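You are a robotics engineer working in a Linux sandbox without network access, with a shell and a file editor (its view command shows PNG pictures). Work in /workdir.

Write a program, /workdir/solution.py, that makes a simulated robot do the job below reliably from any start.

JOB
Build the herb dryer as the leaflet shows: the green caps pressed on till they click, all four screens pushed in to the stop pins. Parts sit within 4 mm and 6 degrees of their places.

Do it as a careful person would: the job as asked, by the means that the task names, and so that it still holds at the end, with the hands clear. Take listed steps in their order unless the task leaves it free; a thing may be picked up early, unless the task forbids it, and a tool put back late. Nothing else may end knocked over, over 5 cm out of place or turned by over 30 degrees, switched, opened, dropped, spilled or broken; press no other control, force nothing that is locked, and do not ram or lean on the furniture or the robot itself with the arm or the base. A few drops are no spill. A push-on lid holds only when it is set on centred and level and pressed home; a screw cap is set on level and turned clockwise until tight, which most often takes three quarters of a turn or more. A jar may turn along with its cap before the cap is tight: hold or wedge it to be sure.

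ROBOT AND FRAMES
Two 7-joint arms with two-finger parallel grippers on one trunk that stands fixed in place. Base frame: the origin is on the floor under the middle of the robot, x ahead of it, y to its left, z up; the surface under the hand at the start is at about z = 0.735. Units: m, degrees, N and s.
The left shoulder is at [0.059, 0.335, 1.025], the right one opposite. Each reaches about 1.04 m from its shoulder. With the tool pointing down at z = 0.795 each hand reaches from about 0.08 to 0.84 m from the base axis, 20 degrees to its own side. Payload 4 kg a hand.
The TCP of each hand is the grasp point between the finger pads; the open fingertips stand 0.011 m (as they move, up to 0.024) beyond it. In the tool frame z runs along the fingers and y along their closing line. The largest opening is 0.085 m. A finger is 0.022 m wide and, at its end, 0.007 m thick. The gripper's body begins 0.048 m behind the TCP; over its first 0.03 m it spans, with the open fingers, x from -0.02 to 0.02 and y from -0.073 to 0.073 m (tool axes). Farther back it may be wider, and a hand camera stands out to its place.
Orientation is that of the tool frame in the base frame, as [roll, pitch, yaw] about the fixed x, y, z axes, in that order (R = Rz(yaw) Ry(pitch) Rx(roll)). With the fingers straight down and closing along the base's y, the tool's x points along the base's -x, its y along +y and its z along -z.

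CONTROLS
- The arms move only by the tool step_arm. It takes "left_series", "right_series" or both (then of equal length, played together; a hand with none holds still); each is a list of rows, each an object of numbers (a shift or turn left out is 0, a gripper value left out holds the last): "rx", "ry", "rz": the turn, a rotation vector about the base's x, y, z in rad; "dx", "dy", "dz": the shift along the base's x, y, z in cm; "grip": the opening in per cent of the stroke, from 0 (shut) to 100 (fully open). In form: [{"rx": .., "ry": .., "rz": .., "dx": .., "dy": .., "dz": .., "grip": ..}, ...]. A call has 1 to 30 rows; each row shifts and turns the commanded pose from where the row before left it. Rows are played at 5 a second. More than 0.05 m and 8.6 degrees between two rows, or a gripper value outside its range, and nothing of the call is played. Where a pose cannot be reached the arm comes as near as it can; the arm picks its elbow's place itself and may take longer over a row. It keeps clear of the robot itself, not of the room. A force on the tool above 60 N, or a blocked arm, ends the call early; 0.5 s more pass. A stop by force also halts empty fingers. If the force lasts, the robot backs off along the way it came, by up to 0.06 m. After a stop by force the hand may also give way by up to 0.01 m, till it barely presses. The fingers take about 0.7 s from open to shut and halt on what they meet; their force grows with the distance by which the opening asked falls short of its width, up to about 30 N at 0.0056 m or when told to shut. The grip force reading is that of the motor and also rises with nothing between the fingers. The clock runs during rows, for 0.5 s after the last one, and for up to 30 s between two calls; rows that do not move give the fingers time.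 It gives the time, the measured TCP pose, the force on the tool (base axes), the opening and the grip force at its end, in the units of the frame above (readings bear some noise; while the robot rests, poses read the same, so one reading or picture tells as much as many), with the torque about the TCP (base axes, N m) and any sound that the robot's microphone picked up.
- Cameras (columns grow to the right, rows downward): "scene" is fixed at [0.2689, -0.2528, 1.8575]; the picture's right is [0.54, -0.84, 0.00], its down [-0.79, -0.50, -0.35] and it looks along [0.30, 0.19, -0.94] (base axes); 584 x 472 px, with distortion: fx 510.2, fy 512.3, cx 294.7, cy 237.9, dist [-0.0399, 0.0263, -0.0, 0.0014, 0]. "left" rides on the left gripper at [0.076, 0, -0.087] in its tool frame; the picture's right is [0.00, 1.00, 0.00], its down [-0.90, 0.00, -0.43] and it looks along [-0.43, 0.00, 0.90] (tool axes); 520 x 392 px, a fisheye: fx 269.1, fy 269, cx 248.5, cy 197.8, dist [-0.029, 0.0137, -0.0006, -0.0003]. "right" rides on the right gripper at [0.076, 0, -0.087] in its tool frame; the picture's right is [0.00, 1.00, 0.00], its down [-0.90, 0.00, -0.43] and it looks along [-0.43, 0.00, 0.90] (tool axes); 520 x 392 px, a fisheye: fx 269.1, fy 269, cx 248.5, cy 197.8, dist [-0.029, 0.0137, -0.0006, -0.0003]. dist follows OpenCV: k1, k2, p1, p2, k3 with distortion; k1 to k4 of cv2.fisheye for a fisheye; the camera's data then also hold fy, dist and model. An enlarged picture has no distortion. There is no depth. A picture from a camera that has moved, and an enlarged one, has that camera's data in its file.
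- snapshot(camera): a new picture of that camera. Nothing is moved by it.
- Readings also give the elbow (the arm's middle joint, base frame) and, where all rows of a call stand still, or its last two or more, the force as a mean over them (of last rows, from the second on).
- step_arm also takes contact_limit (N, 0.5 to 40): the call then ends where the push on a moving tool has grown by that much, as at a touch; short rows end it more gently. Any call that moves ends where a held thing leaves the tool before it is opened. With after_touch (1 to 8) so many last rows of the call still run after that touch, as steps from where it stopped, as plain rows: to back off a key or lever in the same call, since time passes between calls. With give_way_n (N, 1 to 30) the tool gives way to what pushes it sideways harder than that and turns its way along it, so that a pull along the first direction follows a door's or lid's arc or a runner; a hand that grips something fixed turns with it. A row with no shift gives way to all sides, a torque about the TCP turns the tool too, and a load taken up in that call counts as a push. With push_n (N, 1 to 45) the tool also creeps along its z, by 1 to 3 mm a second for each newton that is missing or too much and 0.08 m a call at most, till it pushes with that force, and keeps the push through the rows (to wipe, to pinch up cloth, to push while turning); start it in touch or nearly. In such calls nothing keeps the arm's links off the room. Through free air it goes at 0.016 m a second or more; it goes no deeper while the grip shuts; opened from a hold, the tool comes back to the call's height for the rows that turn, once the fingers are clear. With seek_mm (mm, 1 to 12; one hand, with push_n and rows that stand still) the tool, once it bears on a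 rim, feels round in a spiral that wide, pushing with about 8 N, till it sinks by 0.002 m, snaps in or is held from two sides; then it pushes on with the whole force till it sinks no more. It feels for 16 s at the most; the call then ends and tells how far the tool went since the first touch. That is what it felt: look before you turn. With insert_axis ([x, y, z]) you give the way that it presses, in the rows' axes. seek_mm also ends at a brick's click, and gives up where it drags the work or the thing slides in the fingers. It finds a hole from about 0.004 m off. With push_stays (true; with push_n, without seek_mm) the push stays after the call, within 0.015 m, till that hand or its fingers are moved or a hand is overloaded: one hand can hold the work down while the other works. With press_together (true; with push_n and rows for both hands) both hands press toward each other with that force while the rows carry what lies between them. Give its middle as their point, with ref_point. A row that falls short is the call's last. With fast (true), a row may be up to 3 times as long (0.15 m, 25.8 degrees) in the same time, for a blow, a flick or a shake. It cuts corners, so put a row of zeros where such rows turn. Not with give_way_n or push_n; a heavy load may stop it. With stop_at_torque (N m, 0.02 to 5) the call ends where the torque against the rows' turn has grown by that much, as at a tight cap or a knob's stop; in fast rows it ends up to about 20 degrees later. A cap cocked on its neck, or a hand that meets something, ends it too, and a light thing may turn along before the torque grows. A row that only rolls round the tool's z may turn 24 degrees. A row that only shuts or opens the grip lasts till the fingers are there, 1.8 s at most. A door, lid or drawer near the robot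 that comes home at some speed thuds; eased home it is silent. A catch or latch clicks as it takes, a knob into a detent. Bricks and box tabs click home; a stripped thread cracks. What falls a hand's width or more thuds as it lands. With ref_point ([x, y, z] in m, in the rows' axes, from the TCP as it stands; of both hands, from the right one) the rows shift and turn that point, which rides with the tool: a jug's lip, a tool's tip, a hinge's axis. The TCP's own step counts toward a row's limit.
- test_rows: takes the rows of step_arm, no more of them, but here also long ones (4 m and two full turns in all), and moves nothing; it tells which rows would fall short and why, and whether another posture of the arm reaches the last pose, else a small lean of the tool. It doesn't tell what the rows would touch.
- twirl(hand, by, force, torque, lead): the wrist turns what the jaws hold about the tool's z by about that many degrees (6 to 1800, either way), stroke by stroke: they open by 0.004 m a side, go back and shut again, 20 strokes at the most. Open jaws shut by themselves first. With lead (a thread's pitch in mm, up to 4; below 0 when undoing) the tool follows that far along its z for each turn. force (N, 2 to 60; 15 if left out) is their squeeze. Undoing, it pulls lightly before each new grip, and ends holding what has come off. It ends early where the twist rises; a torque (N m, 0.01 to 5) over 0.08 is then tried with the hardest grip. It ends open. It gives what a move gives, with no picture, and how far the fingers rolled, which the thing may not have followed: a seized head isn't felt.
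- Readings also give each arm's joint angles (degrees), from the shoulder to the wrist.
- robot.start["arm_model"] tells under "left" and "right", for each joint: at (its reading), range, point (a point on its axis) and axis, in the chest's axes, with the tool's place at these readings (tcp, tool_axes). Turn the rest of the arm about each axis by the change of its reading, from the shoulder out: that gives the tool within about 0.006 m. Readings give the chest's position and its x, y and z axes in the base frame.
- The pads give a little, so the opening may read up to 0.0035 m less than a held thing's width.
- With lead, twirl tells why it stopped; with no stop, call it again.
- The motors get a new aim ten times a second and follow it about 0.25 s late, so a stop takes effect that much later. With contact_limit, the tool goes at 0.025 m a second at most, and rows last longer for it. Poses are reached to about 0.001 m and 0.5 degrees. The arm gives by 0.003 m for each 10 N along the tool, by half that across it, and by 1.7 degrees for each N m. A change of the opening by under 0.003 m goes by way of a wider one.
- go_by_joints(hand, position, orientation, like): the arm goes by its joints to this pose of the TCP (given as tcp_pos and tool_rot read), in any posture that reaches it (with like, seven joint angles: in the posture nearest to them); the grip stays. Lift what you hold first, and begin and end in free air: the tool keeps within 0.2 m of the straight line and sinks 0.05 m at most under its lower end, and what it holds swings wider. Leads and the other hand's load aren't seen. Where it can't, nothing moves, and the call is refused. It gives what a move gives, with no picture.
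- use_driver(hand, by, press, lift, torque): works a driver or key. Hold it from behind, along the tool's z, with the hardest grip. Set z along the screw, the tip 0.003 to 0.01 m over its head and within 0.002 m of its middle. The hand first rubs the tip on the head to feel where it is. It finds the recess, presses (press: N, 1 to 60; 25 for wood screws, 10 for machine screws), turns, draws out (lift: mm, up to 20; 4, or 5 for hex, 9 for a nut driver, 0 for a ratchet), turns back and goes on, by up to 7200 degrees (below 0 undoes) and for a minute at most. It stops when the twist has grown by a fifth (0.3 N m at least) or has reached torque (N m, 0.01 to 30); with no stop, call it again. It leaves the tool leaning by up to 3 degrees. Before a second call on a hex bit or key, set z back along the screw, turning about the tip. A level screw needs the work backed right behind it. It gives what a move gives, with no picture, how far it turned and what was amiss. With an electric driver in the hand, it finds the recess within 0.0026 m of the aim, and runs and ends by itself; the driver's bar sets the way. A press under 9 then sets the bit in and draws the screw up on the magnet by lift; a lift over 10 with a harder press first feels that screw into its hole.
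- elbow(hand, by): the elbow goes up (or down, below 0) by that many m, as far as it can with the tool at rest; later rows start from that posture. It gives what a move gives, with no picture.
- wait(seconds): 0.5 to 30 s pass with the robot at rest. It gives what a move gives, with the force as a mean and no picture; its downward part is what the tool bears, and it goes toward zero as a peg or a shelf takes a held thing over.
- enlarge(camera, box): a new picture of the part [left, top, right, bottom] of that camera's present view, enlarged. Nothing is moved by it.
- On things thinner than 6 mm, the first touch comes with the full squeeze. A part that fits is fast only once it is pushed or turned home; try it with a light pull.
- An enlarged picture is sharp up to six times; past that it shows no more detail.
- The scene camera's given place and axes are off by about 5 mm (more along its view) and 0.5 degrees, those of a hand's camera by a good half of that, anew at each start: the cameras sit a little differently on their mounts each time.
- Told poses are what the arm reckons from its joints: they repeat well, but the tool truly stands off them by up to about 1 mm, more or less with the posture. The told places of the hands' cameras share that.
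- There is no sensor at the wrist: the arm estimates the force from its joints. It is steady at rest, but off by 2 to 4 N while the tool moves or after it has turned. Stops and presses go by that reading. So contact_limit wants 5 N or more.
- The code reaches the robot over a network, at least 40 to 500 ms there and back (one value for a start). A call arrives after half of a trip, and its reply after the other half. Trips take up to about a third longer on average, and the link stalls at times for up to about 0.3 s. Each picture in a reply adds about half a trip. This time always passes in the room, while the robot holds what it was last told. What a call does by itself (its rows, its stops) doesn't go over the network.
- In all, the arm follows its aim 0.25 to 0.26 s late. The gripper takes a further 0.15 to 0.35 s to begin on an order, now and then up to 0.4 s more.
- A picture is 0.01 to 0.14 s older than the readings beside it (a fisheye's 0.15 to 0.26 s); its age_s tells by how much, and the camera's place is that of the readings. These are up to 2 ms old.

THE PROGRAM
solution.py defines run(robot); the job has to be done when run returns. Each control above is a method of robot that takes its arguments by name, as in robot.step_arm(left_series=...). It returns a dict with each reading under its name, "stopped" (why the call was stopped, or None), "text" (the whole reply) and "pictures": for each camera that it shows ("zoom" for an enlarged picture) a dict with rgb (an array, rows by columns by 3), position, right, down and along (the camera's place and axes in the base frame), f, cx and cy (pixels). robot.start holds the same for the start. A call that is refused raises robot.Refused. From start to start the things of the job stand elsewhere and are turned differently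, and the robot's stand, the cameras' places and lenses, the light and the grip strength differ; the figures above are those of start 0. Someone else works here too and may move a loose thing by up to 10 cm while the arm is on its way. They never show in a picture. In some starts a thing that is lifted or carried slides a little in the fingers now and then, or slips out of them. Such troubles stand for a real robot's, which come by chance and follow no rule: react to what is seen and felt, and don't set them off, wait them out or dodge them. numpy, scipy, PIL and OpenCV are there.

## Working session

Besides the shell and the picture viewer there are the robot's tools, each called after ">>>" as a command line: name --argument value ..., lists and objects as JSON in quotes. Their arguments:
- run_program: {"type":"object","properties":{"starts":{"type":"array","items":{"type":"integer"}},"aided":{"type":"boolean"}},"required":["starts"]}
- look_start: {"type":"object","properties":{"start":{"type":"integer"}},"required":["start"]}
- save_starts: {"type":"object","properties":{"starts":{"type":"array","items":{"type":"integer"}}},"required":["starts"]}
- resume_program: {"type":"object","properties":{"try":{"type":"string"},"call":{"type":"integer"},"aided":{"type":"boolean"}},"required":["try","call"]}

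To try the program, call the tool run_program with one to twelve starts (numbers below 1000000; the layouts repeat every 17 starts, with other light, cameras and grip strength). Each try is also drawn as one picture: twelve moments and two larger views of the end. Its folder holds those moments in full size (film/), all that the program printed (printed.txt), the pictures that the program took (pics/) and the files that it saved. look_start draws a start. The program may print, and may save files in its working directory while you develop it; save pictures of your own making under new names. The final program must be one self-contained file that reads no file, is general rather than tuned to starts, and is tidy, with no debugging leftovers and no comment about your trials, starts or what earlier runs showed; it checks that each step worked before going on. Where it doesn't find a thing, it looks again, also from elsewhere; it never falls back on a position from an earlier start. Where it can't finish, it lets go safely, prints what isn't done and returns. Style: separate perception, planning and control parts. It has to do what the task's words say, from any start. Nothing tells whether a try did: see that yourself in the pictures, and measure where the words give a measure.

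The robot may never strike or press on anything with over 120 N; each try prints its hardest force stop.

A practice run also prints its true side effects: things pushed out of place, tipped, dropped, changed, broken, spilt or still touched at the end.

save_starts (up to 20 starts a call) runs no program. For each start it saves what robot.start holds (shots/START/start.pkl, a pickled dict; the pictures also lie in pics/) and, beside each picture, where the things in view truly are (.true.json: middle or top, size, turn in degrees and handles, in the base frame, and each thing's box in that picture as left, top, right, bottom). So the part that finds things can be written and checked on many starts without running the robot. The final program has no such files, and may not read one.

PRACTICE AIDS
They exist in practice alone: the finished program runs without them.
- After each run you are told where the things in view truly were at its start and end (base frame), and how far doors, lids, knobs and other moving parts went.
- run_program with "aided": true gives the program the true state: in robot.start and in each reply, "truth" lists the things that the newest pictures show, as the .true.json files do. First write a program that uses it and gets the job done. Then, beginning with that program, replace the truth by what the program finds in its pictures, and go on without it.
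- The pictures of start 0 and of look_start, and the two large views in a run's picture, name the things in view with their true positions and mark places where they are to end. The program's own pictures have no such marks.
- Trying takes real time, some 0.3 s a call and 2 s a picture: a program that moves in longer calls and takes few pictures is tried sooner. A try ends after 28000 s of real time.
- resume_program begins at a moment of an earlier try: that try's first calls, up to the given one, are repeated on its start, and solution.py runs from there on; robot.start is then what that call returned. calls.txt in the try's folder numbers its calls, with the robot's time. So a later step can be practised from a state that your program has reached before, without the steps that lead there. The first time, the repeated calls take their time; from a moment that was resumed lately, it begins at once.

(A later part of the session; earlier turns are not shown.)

View /workdir/runs/025_start80/film.png

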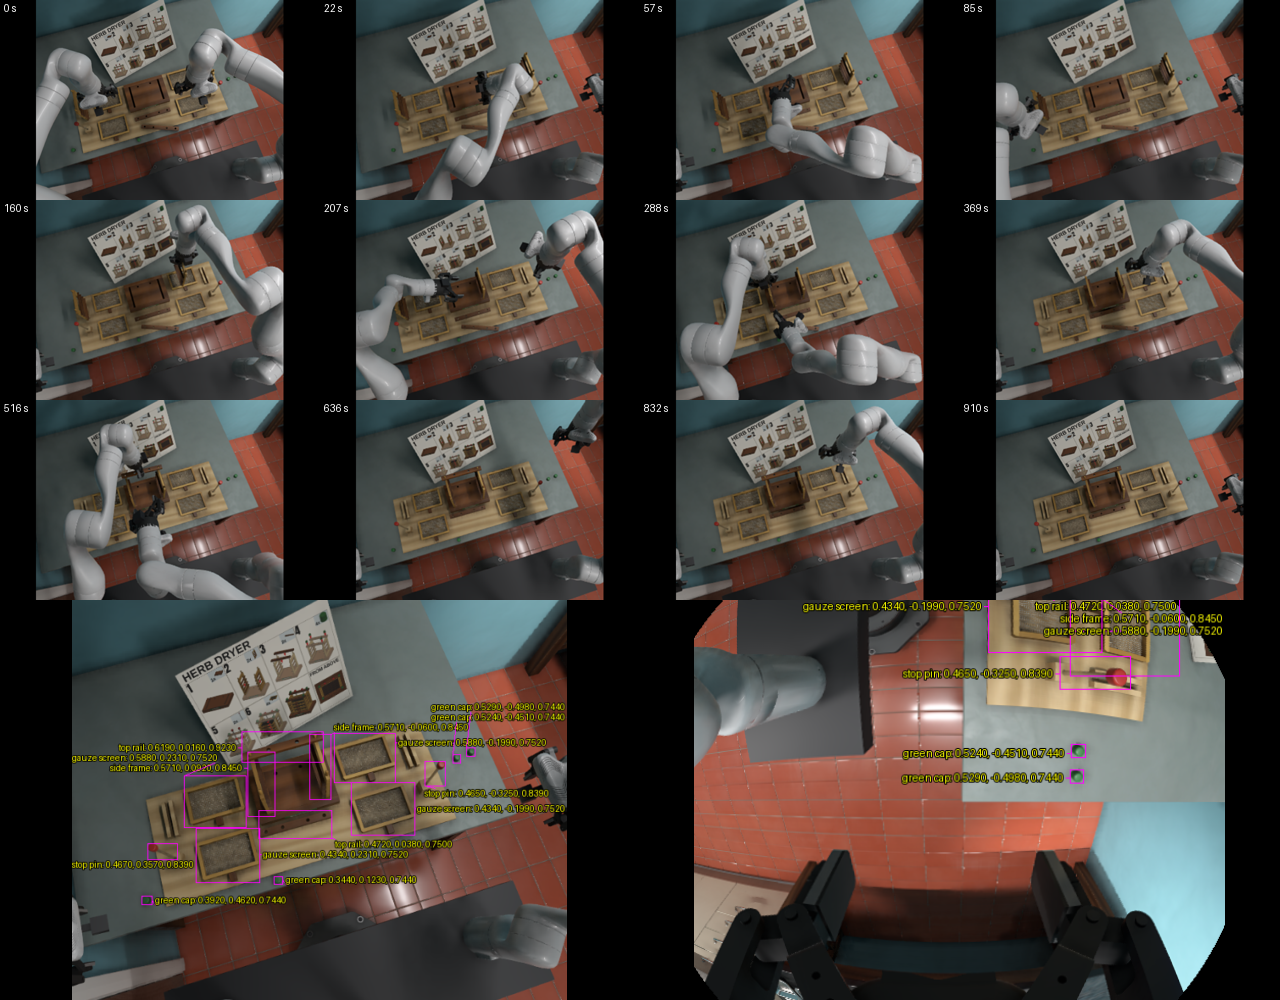

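View /workdir/runs/025_start81/film.png

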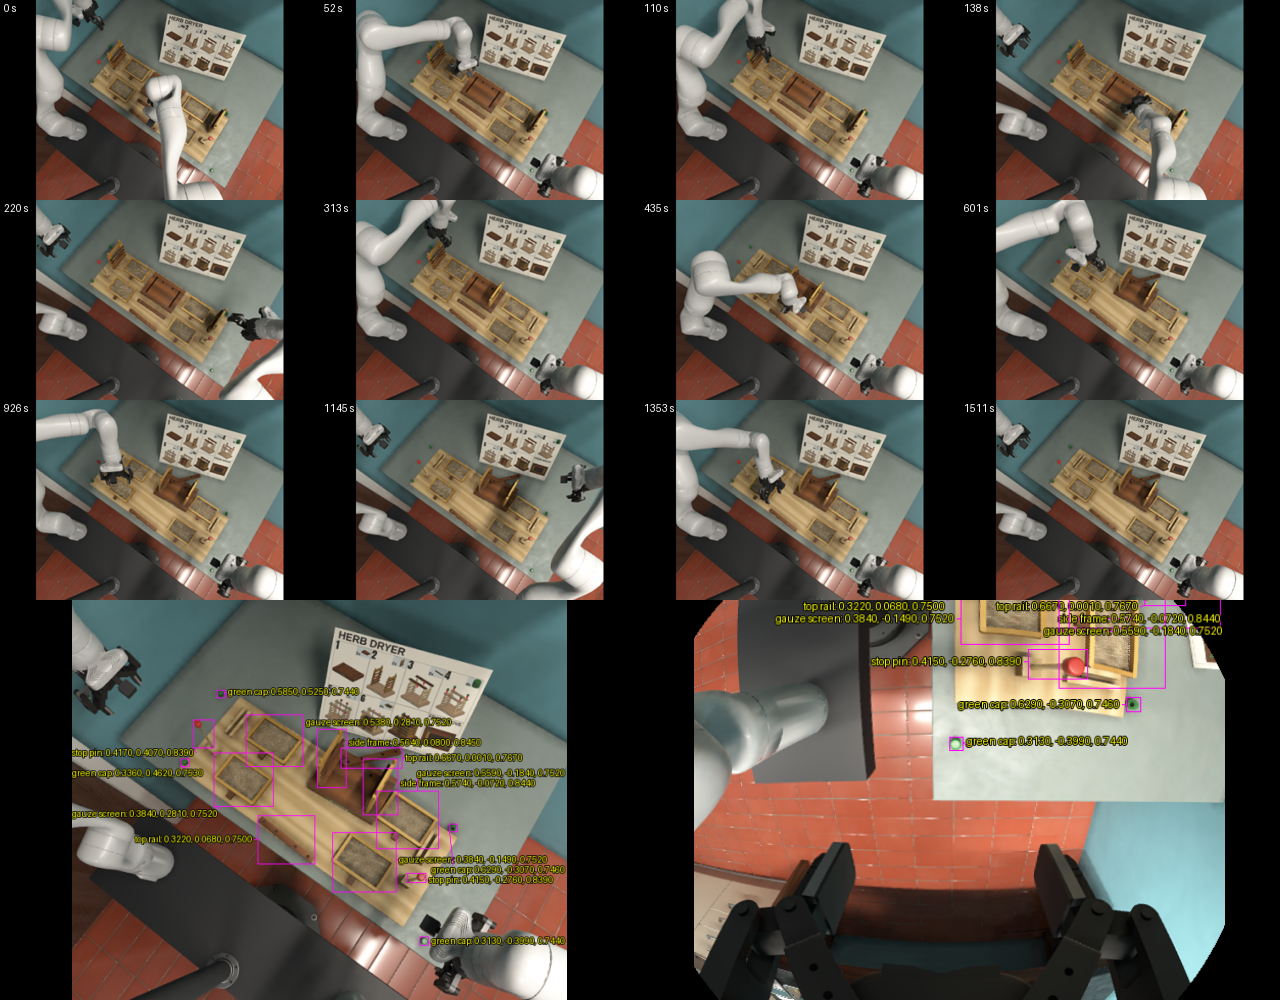

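```bash
cd /workdir && awk '{printf "%s:%s:%s ", $1,$2,substr($4,1,4)} END{print ""}' runs/025_start81/calls.txt | fold -w 220 | sed -n 5,36p; ls runs/025_start81/pics | tr '\n' ' ' | sed 's/[0-9a-z_]*\.json //g'; ls runs/025_start81/film; cat runs/025_start81/pics/050_*.json; cat mont.py
```

```text
67:173.9:go_b 68:175.0:wait 69:175.1:snap 70:178.4:go_b 71:179.5:wait 72:179.6:snap 73:208.4:go_b 74:211.0:go_b 75:213.3:go_b 76:215.7:go_b 77:218.0:go_b 78:220.2:go_b 79:221.3:wait 80:221.4:enla 81:224.2:go_b 82:225.3:w
ait 83:225.4:enla 84:228.4:step 85:231.7:go_b 86:234.8:go_b 87:236.0:wait 88:236.1:enla 89:237.7:step 90:239.7:step 91:241.1:step 92:242.2:wait 93:245.2:step 94:246.3:wait 95:246.4:enla 96:249.8:go_b 97:251.9:go_b 98:254
.9:go_b 99:257.6:go_b 100:260.2:go_b 101:262.9:go_b 102:264.0:wait 103:264.1:enla 104:264.2:enla 105:265.4:wait 106:265.5:enla 107:271.9:step 108:272.9:wait 109:273.1:enla 110:273.2:enla 111:274.4:wait 112:274.5:enla 113
:280.4:step 114:282.6:step 115:283.8:wait 116:283.8:enla 117:284.0:enla 118:285.2:wait 119:285.3:enla 120:290.3:step 121:292.5:step 122:293.3:step 123:294.7:step 124:296.3:step 125:297.4:wait 126:297.5:enla 127:298.7:wai
t 128:298.8:enla 129:303.6:go_b 130:305.8:go_b 131:308.5:go_b 132:309.6:wait 133:309.8:enla 134:312.5:go_b 135:313.6:wait 136:313.7:enla 137:316.4:step 138:319.4:go_b 139:322.2:go_b 140:324.9:go_b 141:326.0:wait 142:326.
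1:enla 143:327.6:step 144:329.6:step 145:330.8:step 146:331.9:wait 147:334.9:step 148:336.0:wait 149:336.1:enla 150:340.6:go_b 151:344.1:go_b 152:346.7:go_b 153:349.4:go_b 154:353.1:go_b 155:356.8:go_b 156:359.1:go_b 157
:361.7:go_b 158:362.8:wait 159:362.9:enla 160:363.0:enla 161:364.2:wait 162:364.3:enla 163:370.5:step 164:371.6:wait 165:371.7:enla 166:371.9:enla 167:373.1:wait 168:373.1:enla 169:378.4:step 170:380.6:step 171:381.7:wai
t 172:381.8:enla 173:382.0:enla 174:383.1:wait 175:383.2:enla 176:388.5:step 177:390.5:step 178:391.4:step 179:392.8:step 180:394.4:step 181:395.5:wait 182:395.6:enla 183:396.7:wait 184:396.9:enla 185:402.4:go_b 186:405.
2:go_b 187:407.5:go_b 188:409.9:go_b 189:411.7:go_b 190:412.8:wait 191:412.9:enla 192:416.4:go_b 193:419.4:go_b 194:420.5:wait 195:420.6:enla 196:430.9:step 197:432.9:go_b 198:434.6:go_b 199:435.8:wait 200:435.9:enla 201
:437.4:step 202:439.4:step 203:440.6:step 204:441.8:wait 205:444.0:step 206:445.1:wait 207:445.2:enla 208:447.0:go_b 209:448.1:wait 210:448.2:enla 211:452.0:step 212:453.2:step 213:454.8:step 214:457.3:go_b 215:458.4:wai
t 216:458.5:enla 217:461.4:go_b 218:463.8:go_b 219:464.9:wait 220:465.0:enla 221:469.1:step 222:474.4:go_b 223:477.4:go_b 224:478.5:wait 225:478.6:enla 226:480.2:step 227:482.2:step 228:483.6:step 229:484.7:wait 230:486.
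9:step 231:488.0:wait 232:488.1:enla 233:491.4:go_b 234:493.4:go_b 235:494.8:go_b 236:498.2:go_b 237:501.5:go_b 238:504.5:go_b 239:505.6:wait 240:505.7:enla 241:506.9:wait 242:507.0:enla 243:507.2:enla 244:510.0:step 245
:511.2:wait 246:511.3:enla 247:512.4:wait 248:512.5:enla 249:512.7:enla 250:517.1:step 251:519.3:step 252:520.4:wait 253:520.5:enla 254:520.7:enla 255:521.9:wait 256:522.0:enla 257:522.1:enla 258:523.6:step 259:524.9:wai
t 260:525.0:enla 261:525.1:enla 262:526.3:wait 263:526.4:enla 264:526.5:enla 265:529.5:step 266:531.6:step 267:532.8:wait 268:532.9:enla 269:533.0:enla 270:534.2:wait 271:534.3:enla 272:534.4:enla 273:536.4:step 274:538.
6:step 275:539.8:step 276:541.4:step 277:542.5:wait 278:542.6:enla 279:543.8:wait 280:543.9:enla 281:548.4:go_b 282:551.3:go_b 283:554.0:go_b 284:555.1:wait 285:555.2:enla 286:558.7:go_b 287:561.8:go_b 288:564.9:go_b 289
:566.0:wait 290:566.1:enla 291:569.7:go_b 292:572.9:go_b 293:574.0:wait 294:574.1:enla 295:578.8:go_b 296:581.1:go_b 297:582.2:wait 298:582.3:enla 299:586.1:go_b 300:589.5:go_b 301:590.6:wait 302:590.7:enla 303:595.8:go_
b 304:599.2:go_b 305:600.8:step 306:601.9:wait 307:602.0:snap 308:604.9:go_b 309:606.0:wait 310:606.1:snap 311:609.3:go_b 312:612.2:go_b 313:613.6:wait 314:613.7:snap 315:617.0:go_b 316:619.8:go_b 317:622.4:go_b 318:625.
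2:go_b 319:626.8:step 320:627.9:wait 321:628.0:snap 322:660.8:go_b 323:661.9:wait 324:662.0:enla 325:665.5:go_b 326:668.4:go_b 327:669.5:wait 328:669.6:enla 329:673.4:go_b 330:674.5:wait 331:674.6:enla 332:708.3:go_b 333
:711.9:go_b 334:713.0:wait 335:713.1:snap 336:715.8:go_b 337:718.1:go_b 338:719.2:wait 339:719.3:snap 340:722.0:go_b 341:724.3:go_b 342:725.4:wait 343:725.5:snap 344:728.2:go_b 345:730.5:go_b 346:733.3:go_b 347:735.9:go_
b 348:737.0:wait 349:737.1:snap 350:740.4:go_b 351:743.4:go_b 352:744.5:wait 353:744.6:snap 354:778.1:go_b 355:781.7:go_b 356:785.2:go_b 357:788.8:go_b 358:789.9:wait 359:790.0:enla 360:794.1:go_b 361:797.6:go_b 362:798.
7:wait 363:798.8:enla 364:803.0:go_b 365:805.6:go_b 366:808.3:go_b 367:809.5:wait 368:809.6:snap 369:812.4:go_b 370:813.5:wait 371:813.6:snap 372:816.8:go_b 373:819.8:go_b 374:820.9:wait 375:821.0:snap 376:824.1:go_b 377
:826.7:go_b 378:829.4:go_b 379:832.2:go_b 380:833.3:wait 381:833.4:snap 382:861.5:go_b 383:862.6:wait 384:862.7:snap 385:865.4:go_b 386:867.6:go_b 387:868.7:wait 388:868.8:snap 389:871.5:go_b 390:873.8:go_b 391:874.9:wai
t 392:875.0:snap 393:877.7:go_b 394:880.0:go_b 395:882.9:go_b 396:885.4:go_b 397:886.5:wait 398:886.6:snap 399:889.9:go_b 400:892.9:go_b 401:894.0:wait 402:894.0:snap 403:926.4:go_b 404:928.7:go_b 405:929.8:wait 406:929.
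9:enla 407:933.1:go_b 408:934.2:wait 409:934.3:enla 410:943.1:go_b 411:946.1:go_b 412:947.2:wait 413:947.3:snap 414:950.1:go_b 415:951.2:wait 416:951.3:snap 417:954.5:go_b 418:957.4:go_b 419:958.5:wait 420:958.6:snap 421
:962.0:go_b 422:964.6:go_b 423:967.3:go_b 424:969.9:go_b 425:970.9:wait 426:971.1:snap 427:997.2:go_b 428:998.3:wait 429:998.4:snap 430:1001.0:go_b 431:1003.3:go_b 432:1004.4:wait 433:1004.5:snap 434:1007.2:go_b 435:1009
.5:go_b 436:1010.6:wait 437:1010.7:snap 438:1013.4:go_b 439:1015.8:go_b 440:1018.7:go_b 441:1021.2:go_b 442:1022.3:wait 443:1022.4:snap 444:1025.8:go_b 445:1028.7:go_b 446:1029.8:wait 447:1029.9:snap 448:1063.4:go_b 449:
1066.9:go_b 450:1070.4:go_b 451:1074.0:go_b 452:1075.1:wait 453:1075.2:enla 454:1079.2:go_b 455:1082.7:go_b 456:1083.8:wait 457:1083.9:enla 458:1088.0:go_b 459:1090.7:go_b 460:1093.2:go_b 461:1094.3:wait 462:1094.4:snap 
463:1097.2:go_b 464:1098.3:wait 465:1098.4:snap 466:1101.6:go_b 467:1104.5:go_b 468:1105.6:wait 469:1105.7:snap 470:1108.9:go_b 471:1111.5:go_b 472:1114.2:go_b 473:1116.8:go_b 474:1117.8:wait 475:1118.0:snap 476:1145.5:g
o_b 477:1146.6:wait 478:1146.7:snap 479:1149.4:go_b 480:1151.7:go_b 481:1152.8:wait 482:1152.9:snap 483:1155.5:go_b 484:1157.9:go_b 485:1159.0:wait 486:1159.1:snap 487:1161.7:go_b 488:1164.3:go_b 489:1167.2:go_b 490:1169
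.7:go_b 491:1170.8:wait 492:1170.9:snap 493:1174.2:go_b 494:1177.2:go_b 495:1178.3:wait 496:1178.4:snap 497:1211.2:go_b 498:1214.0:go_b 499:1216.8:go_b 500:1217.9:wait 501:1218.0:enla 502:1220.8:go_b 503:1223.3:go_b 504:
1224.4:wait 505:1224.5:enla 506:1228.3:go_b 507:1230.4:go_b 508:1231.5:wait 509:1231.6:snap 510:1234.5:go_b 511:1235.6:wait 512:1235.7:snap 513:1238.9:go_b 514:1242.0:go_b 515:1243.1:wait 516:1243.2:snap 517:1246.3:go_b 
518:1249.0:go_b 519:1251.7:go_b 520:1254.2:go_b 521:1255.3:wait 522:1255.4:snap 523:1284.3:go_b 524:1285.4:wait 525:1285.5:snap 526:1288.2:go_b 527:1290.5:go_b 528:1291.6:wait 529:1291.7:snap 530:1294.4:go_b 531:1296.9:g
000_left.png 000_right.png 000_scene.png 007_zoom.png 012_zoom.png 017_zoom.png 022_zoom.png 027_zoom.png 034_zoom.png 041_zoom.png 046_zoom.png 055_zoom.png 059_zoom.png 064_zoom.png 069_zoom.png 077_right.png 080_right.png 089_left.png 092_left.png 102_zoom.png 105_zoom.png 111_zoom.png 118_zoom.png 128_zoom.png 129_zoom.png 131_zoom.png 134_zoom.png 135_zoom.png 137_zoom.png 142_zoom.png 143_zoom.png 145_zoom.png 153_zoom.png 155_zoom.png 160_zoom.png 164_zoom.png 170_zoom.png 178_zoom.png 189_zoom.png 190_zoom.png 192_zoom.png 196_zoom.png 197_zoom.png 199_zoom.png 203_zoom.png 204_zoom.png 206_zoom.png 214_zoom.png 216_zoom.png 224_zoom.png 228_zoom.png 234_zoom.png 241_zoom.png 244_zoom.png 251_zoom.png 255_zoom.png 260_zoom.png 268_zoom.png 277_zoom.png 279_zoom.png 280_zoom.png 284_zoom.png 286_zoom.png 287_zoom.png 291_zoom.png 292_zoom.png 294_zoom.png 295_zoom.png 298_zoom.png 299_zoom.png 301_zoom.png 302_zoom.png 306_zoom.png 307_zoom.png 309_zoom.png 310_zoom.png 317_zoom.png 319_zoom.png 324_zoom.png 329_zoom.png 334_zoom.png 338_zoom.png 342_zoom.png 348_left.png 351_left.png 355_left.png 362_right.png 366_zoom.png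 370_zoom.png 373_zoom.png 378_right.png 382_right.png 386_right.png 392_left.png 396_left.png 403_zoom.png 407_zoom.png 412_left.png 415_left.png 420_left.png 426_right.png 429_right.png 434_right.png 438_right.png 444_left.png 448_left.png 453_zoom.png 456_zoom.png 460_left.png 463_left.png 467_left.png 473_right.png 477_right.png 481_right.png 485_right.png 491_left.png 495_left.png 502_zoom.png 506_zoom.png 511_left.png 514_left.png 518_left.png 524_right.png 528_right.png 532_right.png 536_right.png 542_left.png 546_left.png 552_zoom.png 556_zoom.png 560_left.png 563_left.png 567_left.png 573_right.png 577_right.png 581_right.png 585_right.png 591_left.png 595_left.png 600_zoom.png 603_zoom.png 607_left.png 610_left.png 614_left.png 620_right.png 624_right.png 628_right.png 632_right.png 638_left.png 642_left.png 646_zoom.png 649_zoom.png 00_0s.png
01_52s.png
02_110s.png
03_138s.png
04_220s.png
05_313s.png
06_435s.png
07_601s.png
08_926s.png
09_1145s.png
10_1353s.png
11_1511s.png
import sys,cv2,numpy as np
def mont(files,out,cols=2,scale=1.0):
    ims=[cv2.imread(f) if isinstance(f,str) else f for f in files]
    ims=[cv2.resize(i,None,fx=scale,fy=scale,interpolation=cv2.INTER_CUBIC if scale>1 else cv2.INTER_AREA) for i in ims]
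    h=max(i.shape[0] for i in ims);w=max(i.shape[1] for i in ims)
    rows=(len(ims)+cols-1)//cols
    M=np.zeros((h*rows,w*cols,3),np.uint8)
    for k,i in enumerate(ims):
        M[k//cols*h:k//cols*h+i.shape[0],k%cols*w:k%cols*w+i.shape[1]]=i
        if isinstance(files[k],str): cv2.putText(M,files[k].split('/')[-1],(k%cols*w+3,k//cols*h+12),0,0.4,(0,255,255),1)
    cv2.imwrite(out,M)
if __name__=='__main__':
    mont(sys.argv[4:],sys.argv[1],int(sys.argv[2]),float(sys.argv[3]))cat: 'runs/025_start81/pics/050_*.json': No such file or directory
```

```bash
cd /workdir && cat src/f_arm.py src/g_steps.py; sed -n 346,400p src/a_geometry.py
```

```text
# ======================================================================================
# Control
# ======================================================================================

class Arm:
    """Moves one arm, works its gripper and takes pictures with its camera. A part that it holds
    is its load; the load's pose follows the tool, and `hold` is how it was gripped. `mount` and
    `bias` correct the told pose of the camera and the told place of the hand; `trim` does so for
    the pictures of one spot. `sounds` lists the snaps and pops heard during its calls."""

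    TOUCH = 7.0

    def __init__(self, robot, hand):
        start = robot.start
        self.robot, self.hand = robot, hand
        self.kinematics = Kinematics(start["arm_model"][hand], np.array(start["chest position"]))
        self.first_picture = start["pictures"][hand]
        self.board_tint = wood_tint(self.first_picture["rgb"])
        self.mount = self.bias = self.trim = LEVEL
        self.other, self.sounds = None, []
        self.load, self.load_width, self.hold = None, 0.0, LEVEL
        self._read(start)
        self.aim = self.pose[:3, 3]

    @property
    def body(self):
        return Body(gripper(self.gap), self.pose)

    def _read(self, reply):
        pose = (self.bias @ shift(*reply[f"{self.hand}_tcp_pos"])
                @ turn("xyz", reply[f"{self.hand}_tool_rot"]))
        if self.load:
            self.load.pose = pose @ inv(self.pose) @ self.load.pose
        self.pose, self.reply = pose, reply
        self.joints = np.array(reply[f"{self.hand}_joint angles"], float)
        self.gap = reply[f"{self.hand}_finger_gap"]

    def _ask(self, control, **arguments):
        try:
            reply = getattr(self.robot, control)(**arguments)
        except self.robot.Refused as refusal:
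            raise Refusal(f"the {self.hand} arm refused a call ({refusal})") from None
        for heard in re.findall("heard:(.*)", reply["text"]):
            self.sounds += re.findall("snap|pop", heard.replace("click", "snap"))
        return reply

    def _call(self, control, **arguments):
        """Makes one move and tells whether it ran to its end."""
        self._read(self._ask(control, **arguments))
        if self.reply["stopped"]:
            self.aim = self.pose[:3, 3]
        if self.load and self.gap < self.load_width - 4 * MM:
            name, self.load = self.load.shape.name, None
            raise Setback(f"the {name} left the fingers")
        return not self.reply["stopped"]

    def _play(self, rows, **options):
        return self._call("step_arm", **{f"{self.hand}_series": rows}, **options)

    def _swing(self, joints):
        """Tells whether the arm got there. A late report of a lost load does not hold it up."""
        pose = self.kinematics.forward(joints)[0]
        for _ in range(2):
            if self._call("go_by_joints", hand=self.hand, position=pose[:3, 3].tolist(),
                          orientation=roll_pitch_yaw(pose).tolist(), like=joints.tolist()):
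                self.aim, self.trim = (self.bias @ pose)[:3, 3], LEVEL
                return True
            if "left the tool" not in self.reply["stopped"]:
                break
        return False

    def swing_to(self, joints):
        """Goes to a posture by the joints, in shorter swings if the robot refuses a long one.
        If the arm meets something, it goes back and keeps off that place from then on."""
        start, sweep = self.joints, np.abs(joints - self.joints).max()
        try:
            arrived = self._swing(joints)
        except Refusal:
            if sweep < 25:
                self.kinematics.refused.append((joints, 0.8 * sweep))
                raise
            self.swing_to((start + joints) / 2)
            self.swing_to(joints)
            return
        if not arrived:
            reason, gone = self.reply["stopped"], np.abs(self.joints - start).max()
            self.kinematics.refused.append((self.joints, min(0.8 * gone, 25)))
            self._swing(start)
            raise Setback(f"the {self.hand} arm was {reason}")

    def slide_to(self, pose, limit=None, pace=10 * MM):
        """Goes straight to a pose, by `pace` a row, and tells whether it got there before the push
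        on the tool grew by the limit. Steps count from the aim, as the readings jitter about it."""
        step = np.r_[pose[:3, 3] - self.aim, step_between(self.pose, pose)[3:]]
        count = int(max(norm(step[:3]) / pace, norm(step[3:]) / np.radians(4))) + 1
        values = step / count * (100, 100, 100, 1, 1, 1)
        row = dict(zip(("dx", "dy", "dz", "rx", "ry", "rz"), values.tolist()))
        options = {"contact_limit": limit} if limit else {}
        for played in range(0, count, 30):
            if not self._play([row] * min(30, count - played), **options):
                return False
        self.aim = pose[:3, 3] + 0.25 * np.clip(self.pose[:3, 3] - pose[:3, 3], -MM, MM)
        return True

    def feel_to(self, pose, pace=3 * MM, limit=TOUCH):
        """Like slide_to, but it gives up only at the second touch, since one may be just noise.
        Tells whether the tool got there: a light touch only holds it back."""
        if not self.slide_to(pose, limit, pace):
            self.slide_to(pose, limit, pace)
        return self.way_to(pose) < 2.5 * MM

    def way_to(self, pose):
        return norm(pose[:3, 3] - self.pose[:3, 3])

    def tool_for(self, pose):
        """The tool's pose that puts the load at the given pose."""
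        return self.load.nearest_twin(pose) @ inv(self.load.pose) @ self.pose

    def grasp(self):
        return Grasp(self.load.shape, inv(self.load.pose) @ self.pose, self.gap)

    def set_gap(self, gap):
        self._play([{"grip": float(np.clip(100 * gap / 0.085, 0, 100))}])

    def grab(self, part, width):
        opening = self.gap
        self.set_gap(0)
        self._call("wait", seconds=0.5)
        if not -3.5 * MM < self.gap - width < 2.5 * MM:
            self.let_go(opening)
            raise Setback(f"the fingers did not close on the {part.shape.name}")
        self.load, self.load_width, self.hold = part, self.gap, inv(self.pose) @ part.pose

    def let_go(self, opening):
        """Takes the push off the tool, opens the fingers and draws them back."""
        self.load = None
        if norm(self.aim - self.pose[:3, 3]) > MM:
            self.slide_to(self.pose)
        self.set_gap(opening)
        self.slide_to(self.pose @ shift(z=-APPROACH))

    def view_of(self, picture):
        told = shift(*picture["position"])
        axes = np.array([picture["right"], picture["down"], picture["along"]]).T
        told[:3, :3] = Rotation.from_matrix(axes).as_matrix()
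        return View(picture, self.trim @ self.bias @ told @ self.mount, self.body, self.board_tint)

    def wide_view(self):
        self._call("wait", seconds=0.5)
        return self.view_of(self._ask("snapshot", camera=self.hand)["pictures"][self.hand])

    def close_views(self, *groups):
        """An enlarged view of each group of points that needs a closer one than the one before."""
        self._call("wait", seconds=0.5)
        lens = View(self.first_picture, self.pose @ CAMERA @ self.mount, None, None)
        views, last = [], np.inf
        for points in groups:
            pixels = np.clip(lens.project(points), 0, lens.size)
            half = np.clip(np.ptp(pixels, axis=0).max() / 2 + 14, 45, lens.size[1] / 2)
            middle = np.clip((pixels.min(0) + pixels.max(0)) / 2, half, lens.size - half)
            if half < 0.55 * last:
                box, last = np.r_[middle - half, middle + half].astype(int).tolist(), half
                reply = self._ask("enlarge", camera=self.hand, box=box)
                views.append(self.view_of(reply["pictures"]["zoom"]))
        return views


# ======================================================================================
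# The job
# ======================================================================================

# An opening on a part's way to its seat: how far from the seat the part is when it enters, the
# points of the part that enter, and the bodies that form the opening.
Gate = namedtuple("Gate", "distance lead guides")


class Step:
    """The fitting of one part. It goes to its seat along a straight way, against `direction`.

    standoff: how far before a gate it is lined up; probe: how far it is put in before that is
    checked; end: how far before the seat it is let go (below 0, the yielding arm aims beyond it);
    slack: how far its `mark` may end from its place (mm, along the base's axes); side: -1 on the
    right, 1 on the left; guides: the bodies that fix the seat; part: the body that sits there once
    the step is done; misfits: those that would not hold there."""

    direction, standoff, probe, end = UP, 7 * MM, 6 * MM, -3 * MM
    mark, slack = (0, 0, 0), (3, 3, 2.5)

    def __init__(self, name, base, side=0):
        self.name, self.base, self.side = name, base, side
        self.part, self.misfits = None, []
        self.setbacks, self.tried_spots = 0, []

    @property
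    def way(self):
        """From the seat to where the part is well clear of its guides."""
        return (self.gates()[0].distance + max(self.standoff, 18 * MM)) * self.direction

    def before_seat(self, distance):
        return shift(*distance * self.direction) @ self.seat()

    def held_at(self, distance):
        """How the part is to be held at this distance from its seat."""
        return self.before_seat(distance)

    def stages_of_entry(self):
        """A part of this kind at each gate and in the seat."""
        return [Body(self.shape, self.before_seat(distance))
                for distance in [0] + [gate.distance for gate in self.gates()]]

    def surroundings(self, gate, radius):
        """Points around a gate's opening and around the lead of the part that waits before it."""
        leads = np.vstack([apply(self.held_at(gate.distance + ahead), gate.lead)
                           for ahead in (MM, self.standoff)])
        return (leads[:, None] + radius * np.vstack([np.eye(3), -np.eye(3)])).reshape(-1, 3)

    def offset(self, part):
        return apply(part.pose, self.mark) - apply(self.seat(), self.mark)

    def distance_left(self, part, gate=None):
        """How far the part, or its lead for a gate, has still to go."""
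        if gate is None:
            return self.offset(part) @ self.direction
        entering = self.held_at(gate.distance)
        pose = Body(self.shape, entering).nearest_twin(part.pose)
        return gate.distance + np.max((apply(pose, gate.lead) - apply(entering, gate.lead))
                                      @ self.direction)

    def is_entered(self, part):
        """Whether the part is somewhere between its first gate and its seat."""
        distance = np.clip(self.distance_left(part), 0, self.gates()[0].distance)
        return part.shape is self.shape and part.is_near(self.before_seat(distance), 12, 12)

    def is_seated(self, part):
        offset = self.offset(part) @ self.base.pose[:3, :3]
        return np.all(np.abs(offset) / MM < self.slack) and part.is_near(self.seat(), 12, 6)

    def resting_pose(self, part):
        """The seated part's pose, rid of what is only an error of measurement."""
        return self.seat()


class FrameStep(Step):
    """A frame tends to lean toward its runners. Set against the slot's inner wall, it cannot."""

    shape, probe, slack = FRAME, 5 * MM, (3.5, 3.5, 3.5)

    def __init__(self, name, base, side):
        super().__init__(name, base, side)
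        self.guides = [base]

    def gates(self):
        return [Gate(SLOT_DEPTH, [(-0.06, 0, 0), (0.06, 0, 0)], self.guides)]

    def seat(self):
        return (self.base.pose @ shift(0, 0.081 * self.side, -SLOT_DEPTH)
                @ turn("z", 90 + 90 * self.side))

    def held_at(self, distance):
        at_wall = shift(y=2.5 * MM) @ turn("x", 1.1) if distance < 10 * MM else LEVEL
        return self.before_seat(distance) @ at_wall

    def resting_pose(self, part):
        x, y, _ = apply(inv(self.seat()) @ part.pose, (0, 0, 0.18))
        return self.seat() @ along((x, 0, 0), np.array([0, y, 0.18]))

    def point(self, x, z):
        """A point in the fitted frame's middle plane; x counts toward the rear of the dryer."""
        return apply(self.part.pose, np.array([-self.side * x, 0, z]) * MM)


class RailStep(Step):
    """A rail is hooked aslant over the right dowel, which it then draws along till its other hole
    is over the left one."""

    shape, slack = RAIL, (3.5, 3.5, 3)

    def __init__(self, name, base, frames, x):
        super().__init__(name, base)
        self.frames, self.x = frames, x

    @property
    def guides(self):
        return [frame.part for frame in self.frames]

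    def gates(self):
        return [Gate((22.3 - 7 * frame.side) * MM, [(0, 0.081 * frame.side, -0.006)], [frame.part])
                for frame in self.frames]

    def seat(self):
        right, left = (frame.point(self.x, 170.7) for frame in self.frames)
        return shift(*(right + left) / 2) @ turn("z", heading(left - right) - 90)

    def held_at(self, distance):
        pose = self.before_seat(distance)
        if distance < 8 * MM:
            return pose @ shift(y=-(inv(self.base.pose) @ pose)[1, 3])
        frame = self.frames[0 if distance > 23 * MM else 1]
        x, y, _ = apply(inv(pose), frame.point(self.x, 185))
        return pose @ shift(x, y - 0.081 * frame.side) @ turn("x", 5)

    def resting_pose(self, part):
        pose = Body(RAIL, self.seat()).nearest_twin(part.pose)
        return shift(*pose[:2, 3], self.seat()[2, 3]) @ turn("z", heading(pose[:, 1]) - 90)


class CapStep(Step):
    """A cap looks the same whether it has snapped on or only lies on its dowel."""

    shape, standoff, probe = CAP, 24 * MM, 5 * MM

    def __init__(self, name, base, frame, rail):
        super().__init__(name, base, frame.side)
        self.frame, self.rail, self.snapped = frame, rail, False

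    def is_seated(self, part):
        return self.snapped and super().is_seated(part)

    @property
    def guides(self):
        return [self.frame.part, self.rail.part]

    def gates(self):
        return [Gate(10.3 * MM, [(0, 0, -0.009)], [self.frame.part])]

    def seat(self):
        return shift(*self.frame.point(self.rail.x, 185.7))


class PinStep(Step):
    """Once a pin is in both its holes, it slides the last bit by itself."""

    shape, standoff, end = PIN, 10 * MM, 8 * MM
    mark, slack = (0, 0, 0.183), (5, 5, 4)

    def __init__(self, name, base, rail, side):
        super().__init__(name, base, side)
        self.rail = rail

    @property
    def guides(self):
        return [self.rail.part]

    def holes(self):
        lower = apply(self.base.pose, (0.048, 0.035 * self.side, 0))
        return lower, apply(self.rail.part.pose, (0, 0.035 * self.side, 0.006))

    @property
    def direction(self):
        lower, upper = self.holes()
        return unit(upper - lower)

    def gates(self):
        return [Gate(175 * MM, [(0, 0, 0)], self.guides), Gate(16.3 * MM, [(0, 0, 0)], [self.base])]

    def seat(self):
        return along(self.holes()[1], self.direction) @ shift(z=-0.175)


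class ScreenStep(Step):
    """A screen is carried in just above its runners and let down on them near the pins."""

    shape, standoff, probe, end, slack = SCREEN, 10 * MM, 25 * MM, -2 * MM, (4, 3.5, 3)

    def __init__(self, name, base, frames, height):
        super().__init__(name, base)
        self.frames, self.height = frames, height

    @property
    def guides(self):
        return [frame.part for frame in self.frames]

    @property
    def direction(self):
        return -self.base.pose[:3, 0]

    def gates(self):
        return [Gate(105 * MM, [(0.05, y, 0.016) for y in (-0.065, 0.065)], self.guides)]

    def seat(self):
        middle = np.mean([frame.point(0, self.height) for frame in self.frames], axis=0)
        _, y, z = apply(inv(self.base.pose), middle)
        return self.base.pose @ shift(-5 * MM, y, z)

    def is_seated(self, part):
        return super().is_seated(part) and self.distance_left(part) < 2 * MM

    def held_at(self, distance):
        return shift(z=(3 if distance > 10 * MM else 0.5) * MM) @ self.before_seat(distance)


def assembly_steps(base):
    """The steps in the order of the leaflet."""
    sides = {"right": -1, "left": 1}
    frames = [FrameStep(f"{name} side frame", base, side) for name, side in sides.items()]
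    rails = [RailStep(f"{name} rail", base, frames, x)
             for name, x in (("rear", 48.2), ("front", -48.2))]
    caps = [CapStep(f"{name} cap of the {rail.name}", base, frame, rail)
            for rail in rails for name, frame in zip(sides, frames)]
    pins = [PinStep(f"{name} stop pin", base, rails[0], side) for name, side in sides.items()]
    screens = [ScreenStep(f"screen {number}", base, frames, height)
               for number, height in enumerate(RUNNER_TOPS, 1)]
    return frames + rails + caps + pins + screens
    + [rectangle(-60, 60, 4.5, 13.5, z - 6) for z in RUNNER_TOPS]
    + [[(-60, 13.5, z - 6), (-60, 13.5, z - 3), (-52, 13.5, z), (52, 13.5, z), (60, 13.5, z - 3),
        (60, 13.5, z - 6)] for z in RUNNER_TOPS]
    + [[(-60, 13.5, z - 3), (-60, 4.5, z - 3), (-52, 4.5, z), (52, 4.5, z), (60, 4.5, z - 3),
        (60, 13.5, z - 3)] for z in RUNNER_TOPS]
    + [ring(x, 0, 187, 2.5) for x in (-48.2, 48.2)],
    rounds=[lathe(x, 0, [(4, 164.8), (4, 184.7), (2.5, 187)]) for x in (-48.2, 48.2)],
    colours={"yellow": [(x, 0, z) for x in (-49, 49) for z in (12, 40, 72, 104, 150)],
             "brown": [(0, 9, z - 3) for z in RUNNER_TOPS[1:]]},
    rests=[turn("x", 90), turn("x", -90)])

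# A rail's origin is its middle; it runs along y.
RAIL = Shape(
    "top rail", boxes=[(-10, 10, -98, 98, -6, 6)],
    edges=[rectangle(-10, 10, -98, 98, z) for z in (-6, 6)]
    + [[(x, y, -6), (x, y, 6)] for x in (-10, 10) for y in (-98, 98)]
    + [ring(0, y, z, 5.1) for y in (-81, -35, 35, 81) for z in (-6, 6)],
    colours={"brown": [(0, y, 0) for y in (-92, -65, -50, -15, 15, 50, 65, 92)]},
    rests=[LEVEL, turn("y", 90)], twins=[LEVEL] + [turn(axis, 180) for axis in "xyz"])

# A cap's origin is its middle; its mouth faces -z.
CAP = Shape(
    "green cap", rods=[(0, 0, -9, 8.2, 9.5), (0, 0, 8, 9, 8.5)], edges=[ring(0, 0, -9, 4.8)],
    rounds=[lathe(0, 0, fillet(9.5, -9, -0.5) + fillet(9.5, 9, 2))],
    colours={"green": ring(0, 0, 0, 5.5, 6)[1:]},
    rests=[LEVEL, turn("y", 90), turn("y", 180)], twins=ROUND)

# A pin's origin is its tip.
PIN = Shape(
    "stop pin", rods=[(0, 0, 0, 176, 3.5), (0, 0, 175, 191, 9)],
    rounds=[lathe(0, 0, [(2, 0), (3.5, 3), (3.5, 175)]),
            lathe(0, 0, [(9, 175)] + fillet(9, 191, 2))],
    colours={"red": ring(0, 0, 183, 4, 4)[1:]}, rests=[turn("y", 88.2)], twins=ROUND)

# A screen's origin is the middle of its underside; the handle points along -x.
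SCREEN_RIM = [(-50, -72), (-42, -75), (42, -75), (50, -72), (50, 72), (42, 75), (-42, 75),
              (-50, 72), (-50, -72)]
SCREEN = Shape(
    "screen",
    boxes=[(-50, -41, -72, 72, 0, 16), (41, 50, -72, 72, 0, 16), (-43, 43, -75, -66, 0, 16),
           (-43, 43, 66, 75, 0, 16), (-43, 43, -68, 68, 0, 2), (-74, -49, -8.5, 8.5, 0, 16)],
    edges=[[(x, y, z) for x, y in SCREEN_RIM] for z in (0, 16)]
    + [rectangle(-41, 41, -66, 66, 16)],
    rounds=[np.vstack([lathe(x, y, fillet(1.5, 0, -1.5) + fillet(1.5, 16, 1.5))[::3]
                       for x in (-72.5, -51.5) for y in (-7, 7)])],
    colours={"yellow": [(x, y, 8) for x in (-45.5, 45.5) for y in (-55, -25, 25, 55)]
             + [(x, y, 8) for x in (-25, 25) for y in (-70.5, 70.5)], "brown": [(-62, 0, 8)]},
    rests=[LEVEL, turn("x", 180), turn("y", 90)])

KIT = {FRAME: 2, PIN: 2, SCREEN: 4, RAIL: 2, CAP: 4}
IN_HOLDERS = {
    FRAME: [shift(0.01, 0, -0.026) @ turn("z", yaw) @ shift(y=-0.34) for yaw in (0, 180)],
    PIN: [shift(-0.105, y, -0.026) for y in (-0.34, 0.34)]}

# In the tool frame: the hand camera, and its line of sight that passes well clear of the fingers.
```

```bash
cd /workdir && P=runs/025_start81/pics; python3 -c "
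import cv2
for n in (128,145,189,216,234,279,317): print(cv2.imread('$P/%03d_zoom.png'%n).shape)"; python3 mont.py /tmp/m1.png 5 0.36 $(for n in 128 131 142 145 153 155 189 192 203 206 214 216 224 228 234 241 244 251 255 260; do echo $P/${n}_zoom.png; done); python3 mont.py /tmp/m2.png 5 0.36 $(for n in 268 277 279 284 286 291 294 298 301 306 309 317 319 324 329 334 338 342 366 370; do echo $P/${n}_zoom.png; done); python3 mont.py /tmp/m3.png 2 1.2 runs/025_start81/film/0[4567]*
```

```text
(520, 520, 3)
(520, 520, 3)
(520, 520, 3)
(520, 520, 3)
(520, 520, 3)
(520, 520, 3)
(520, 520, 3)
```

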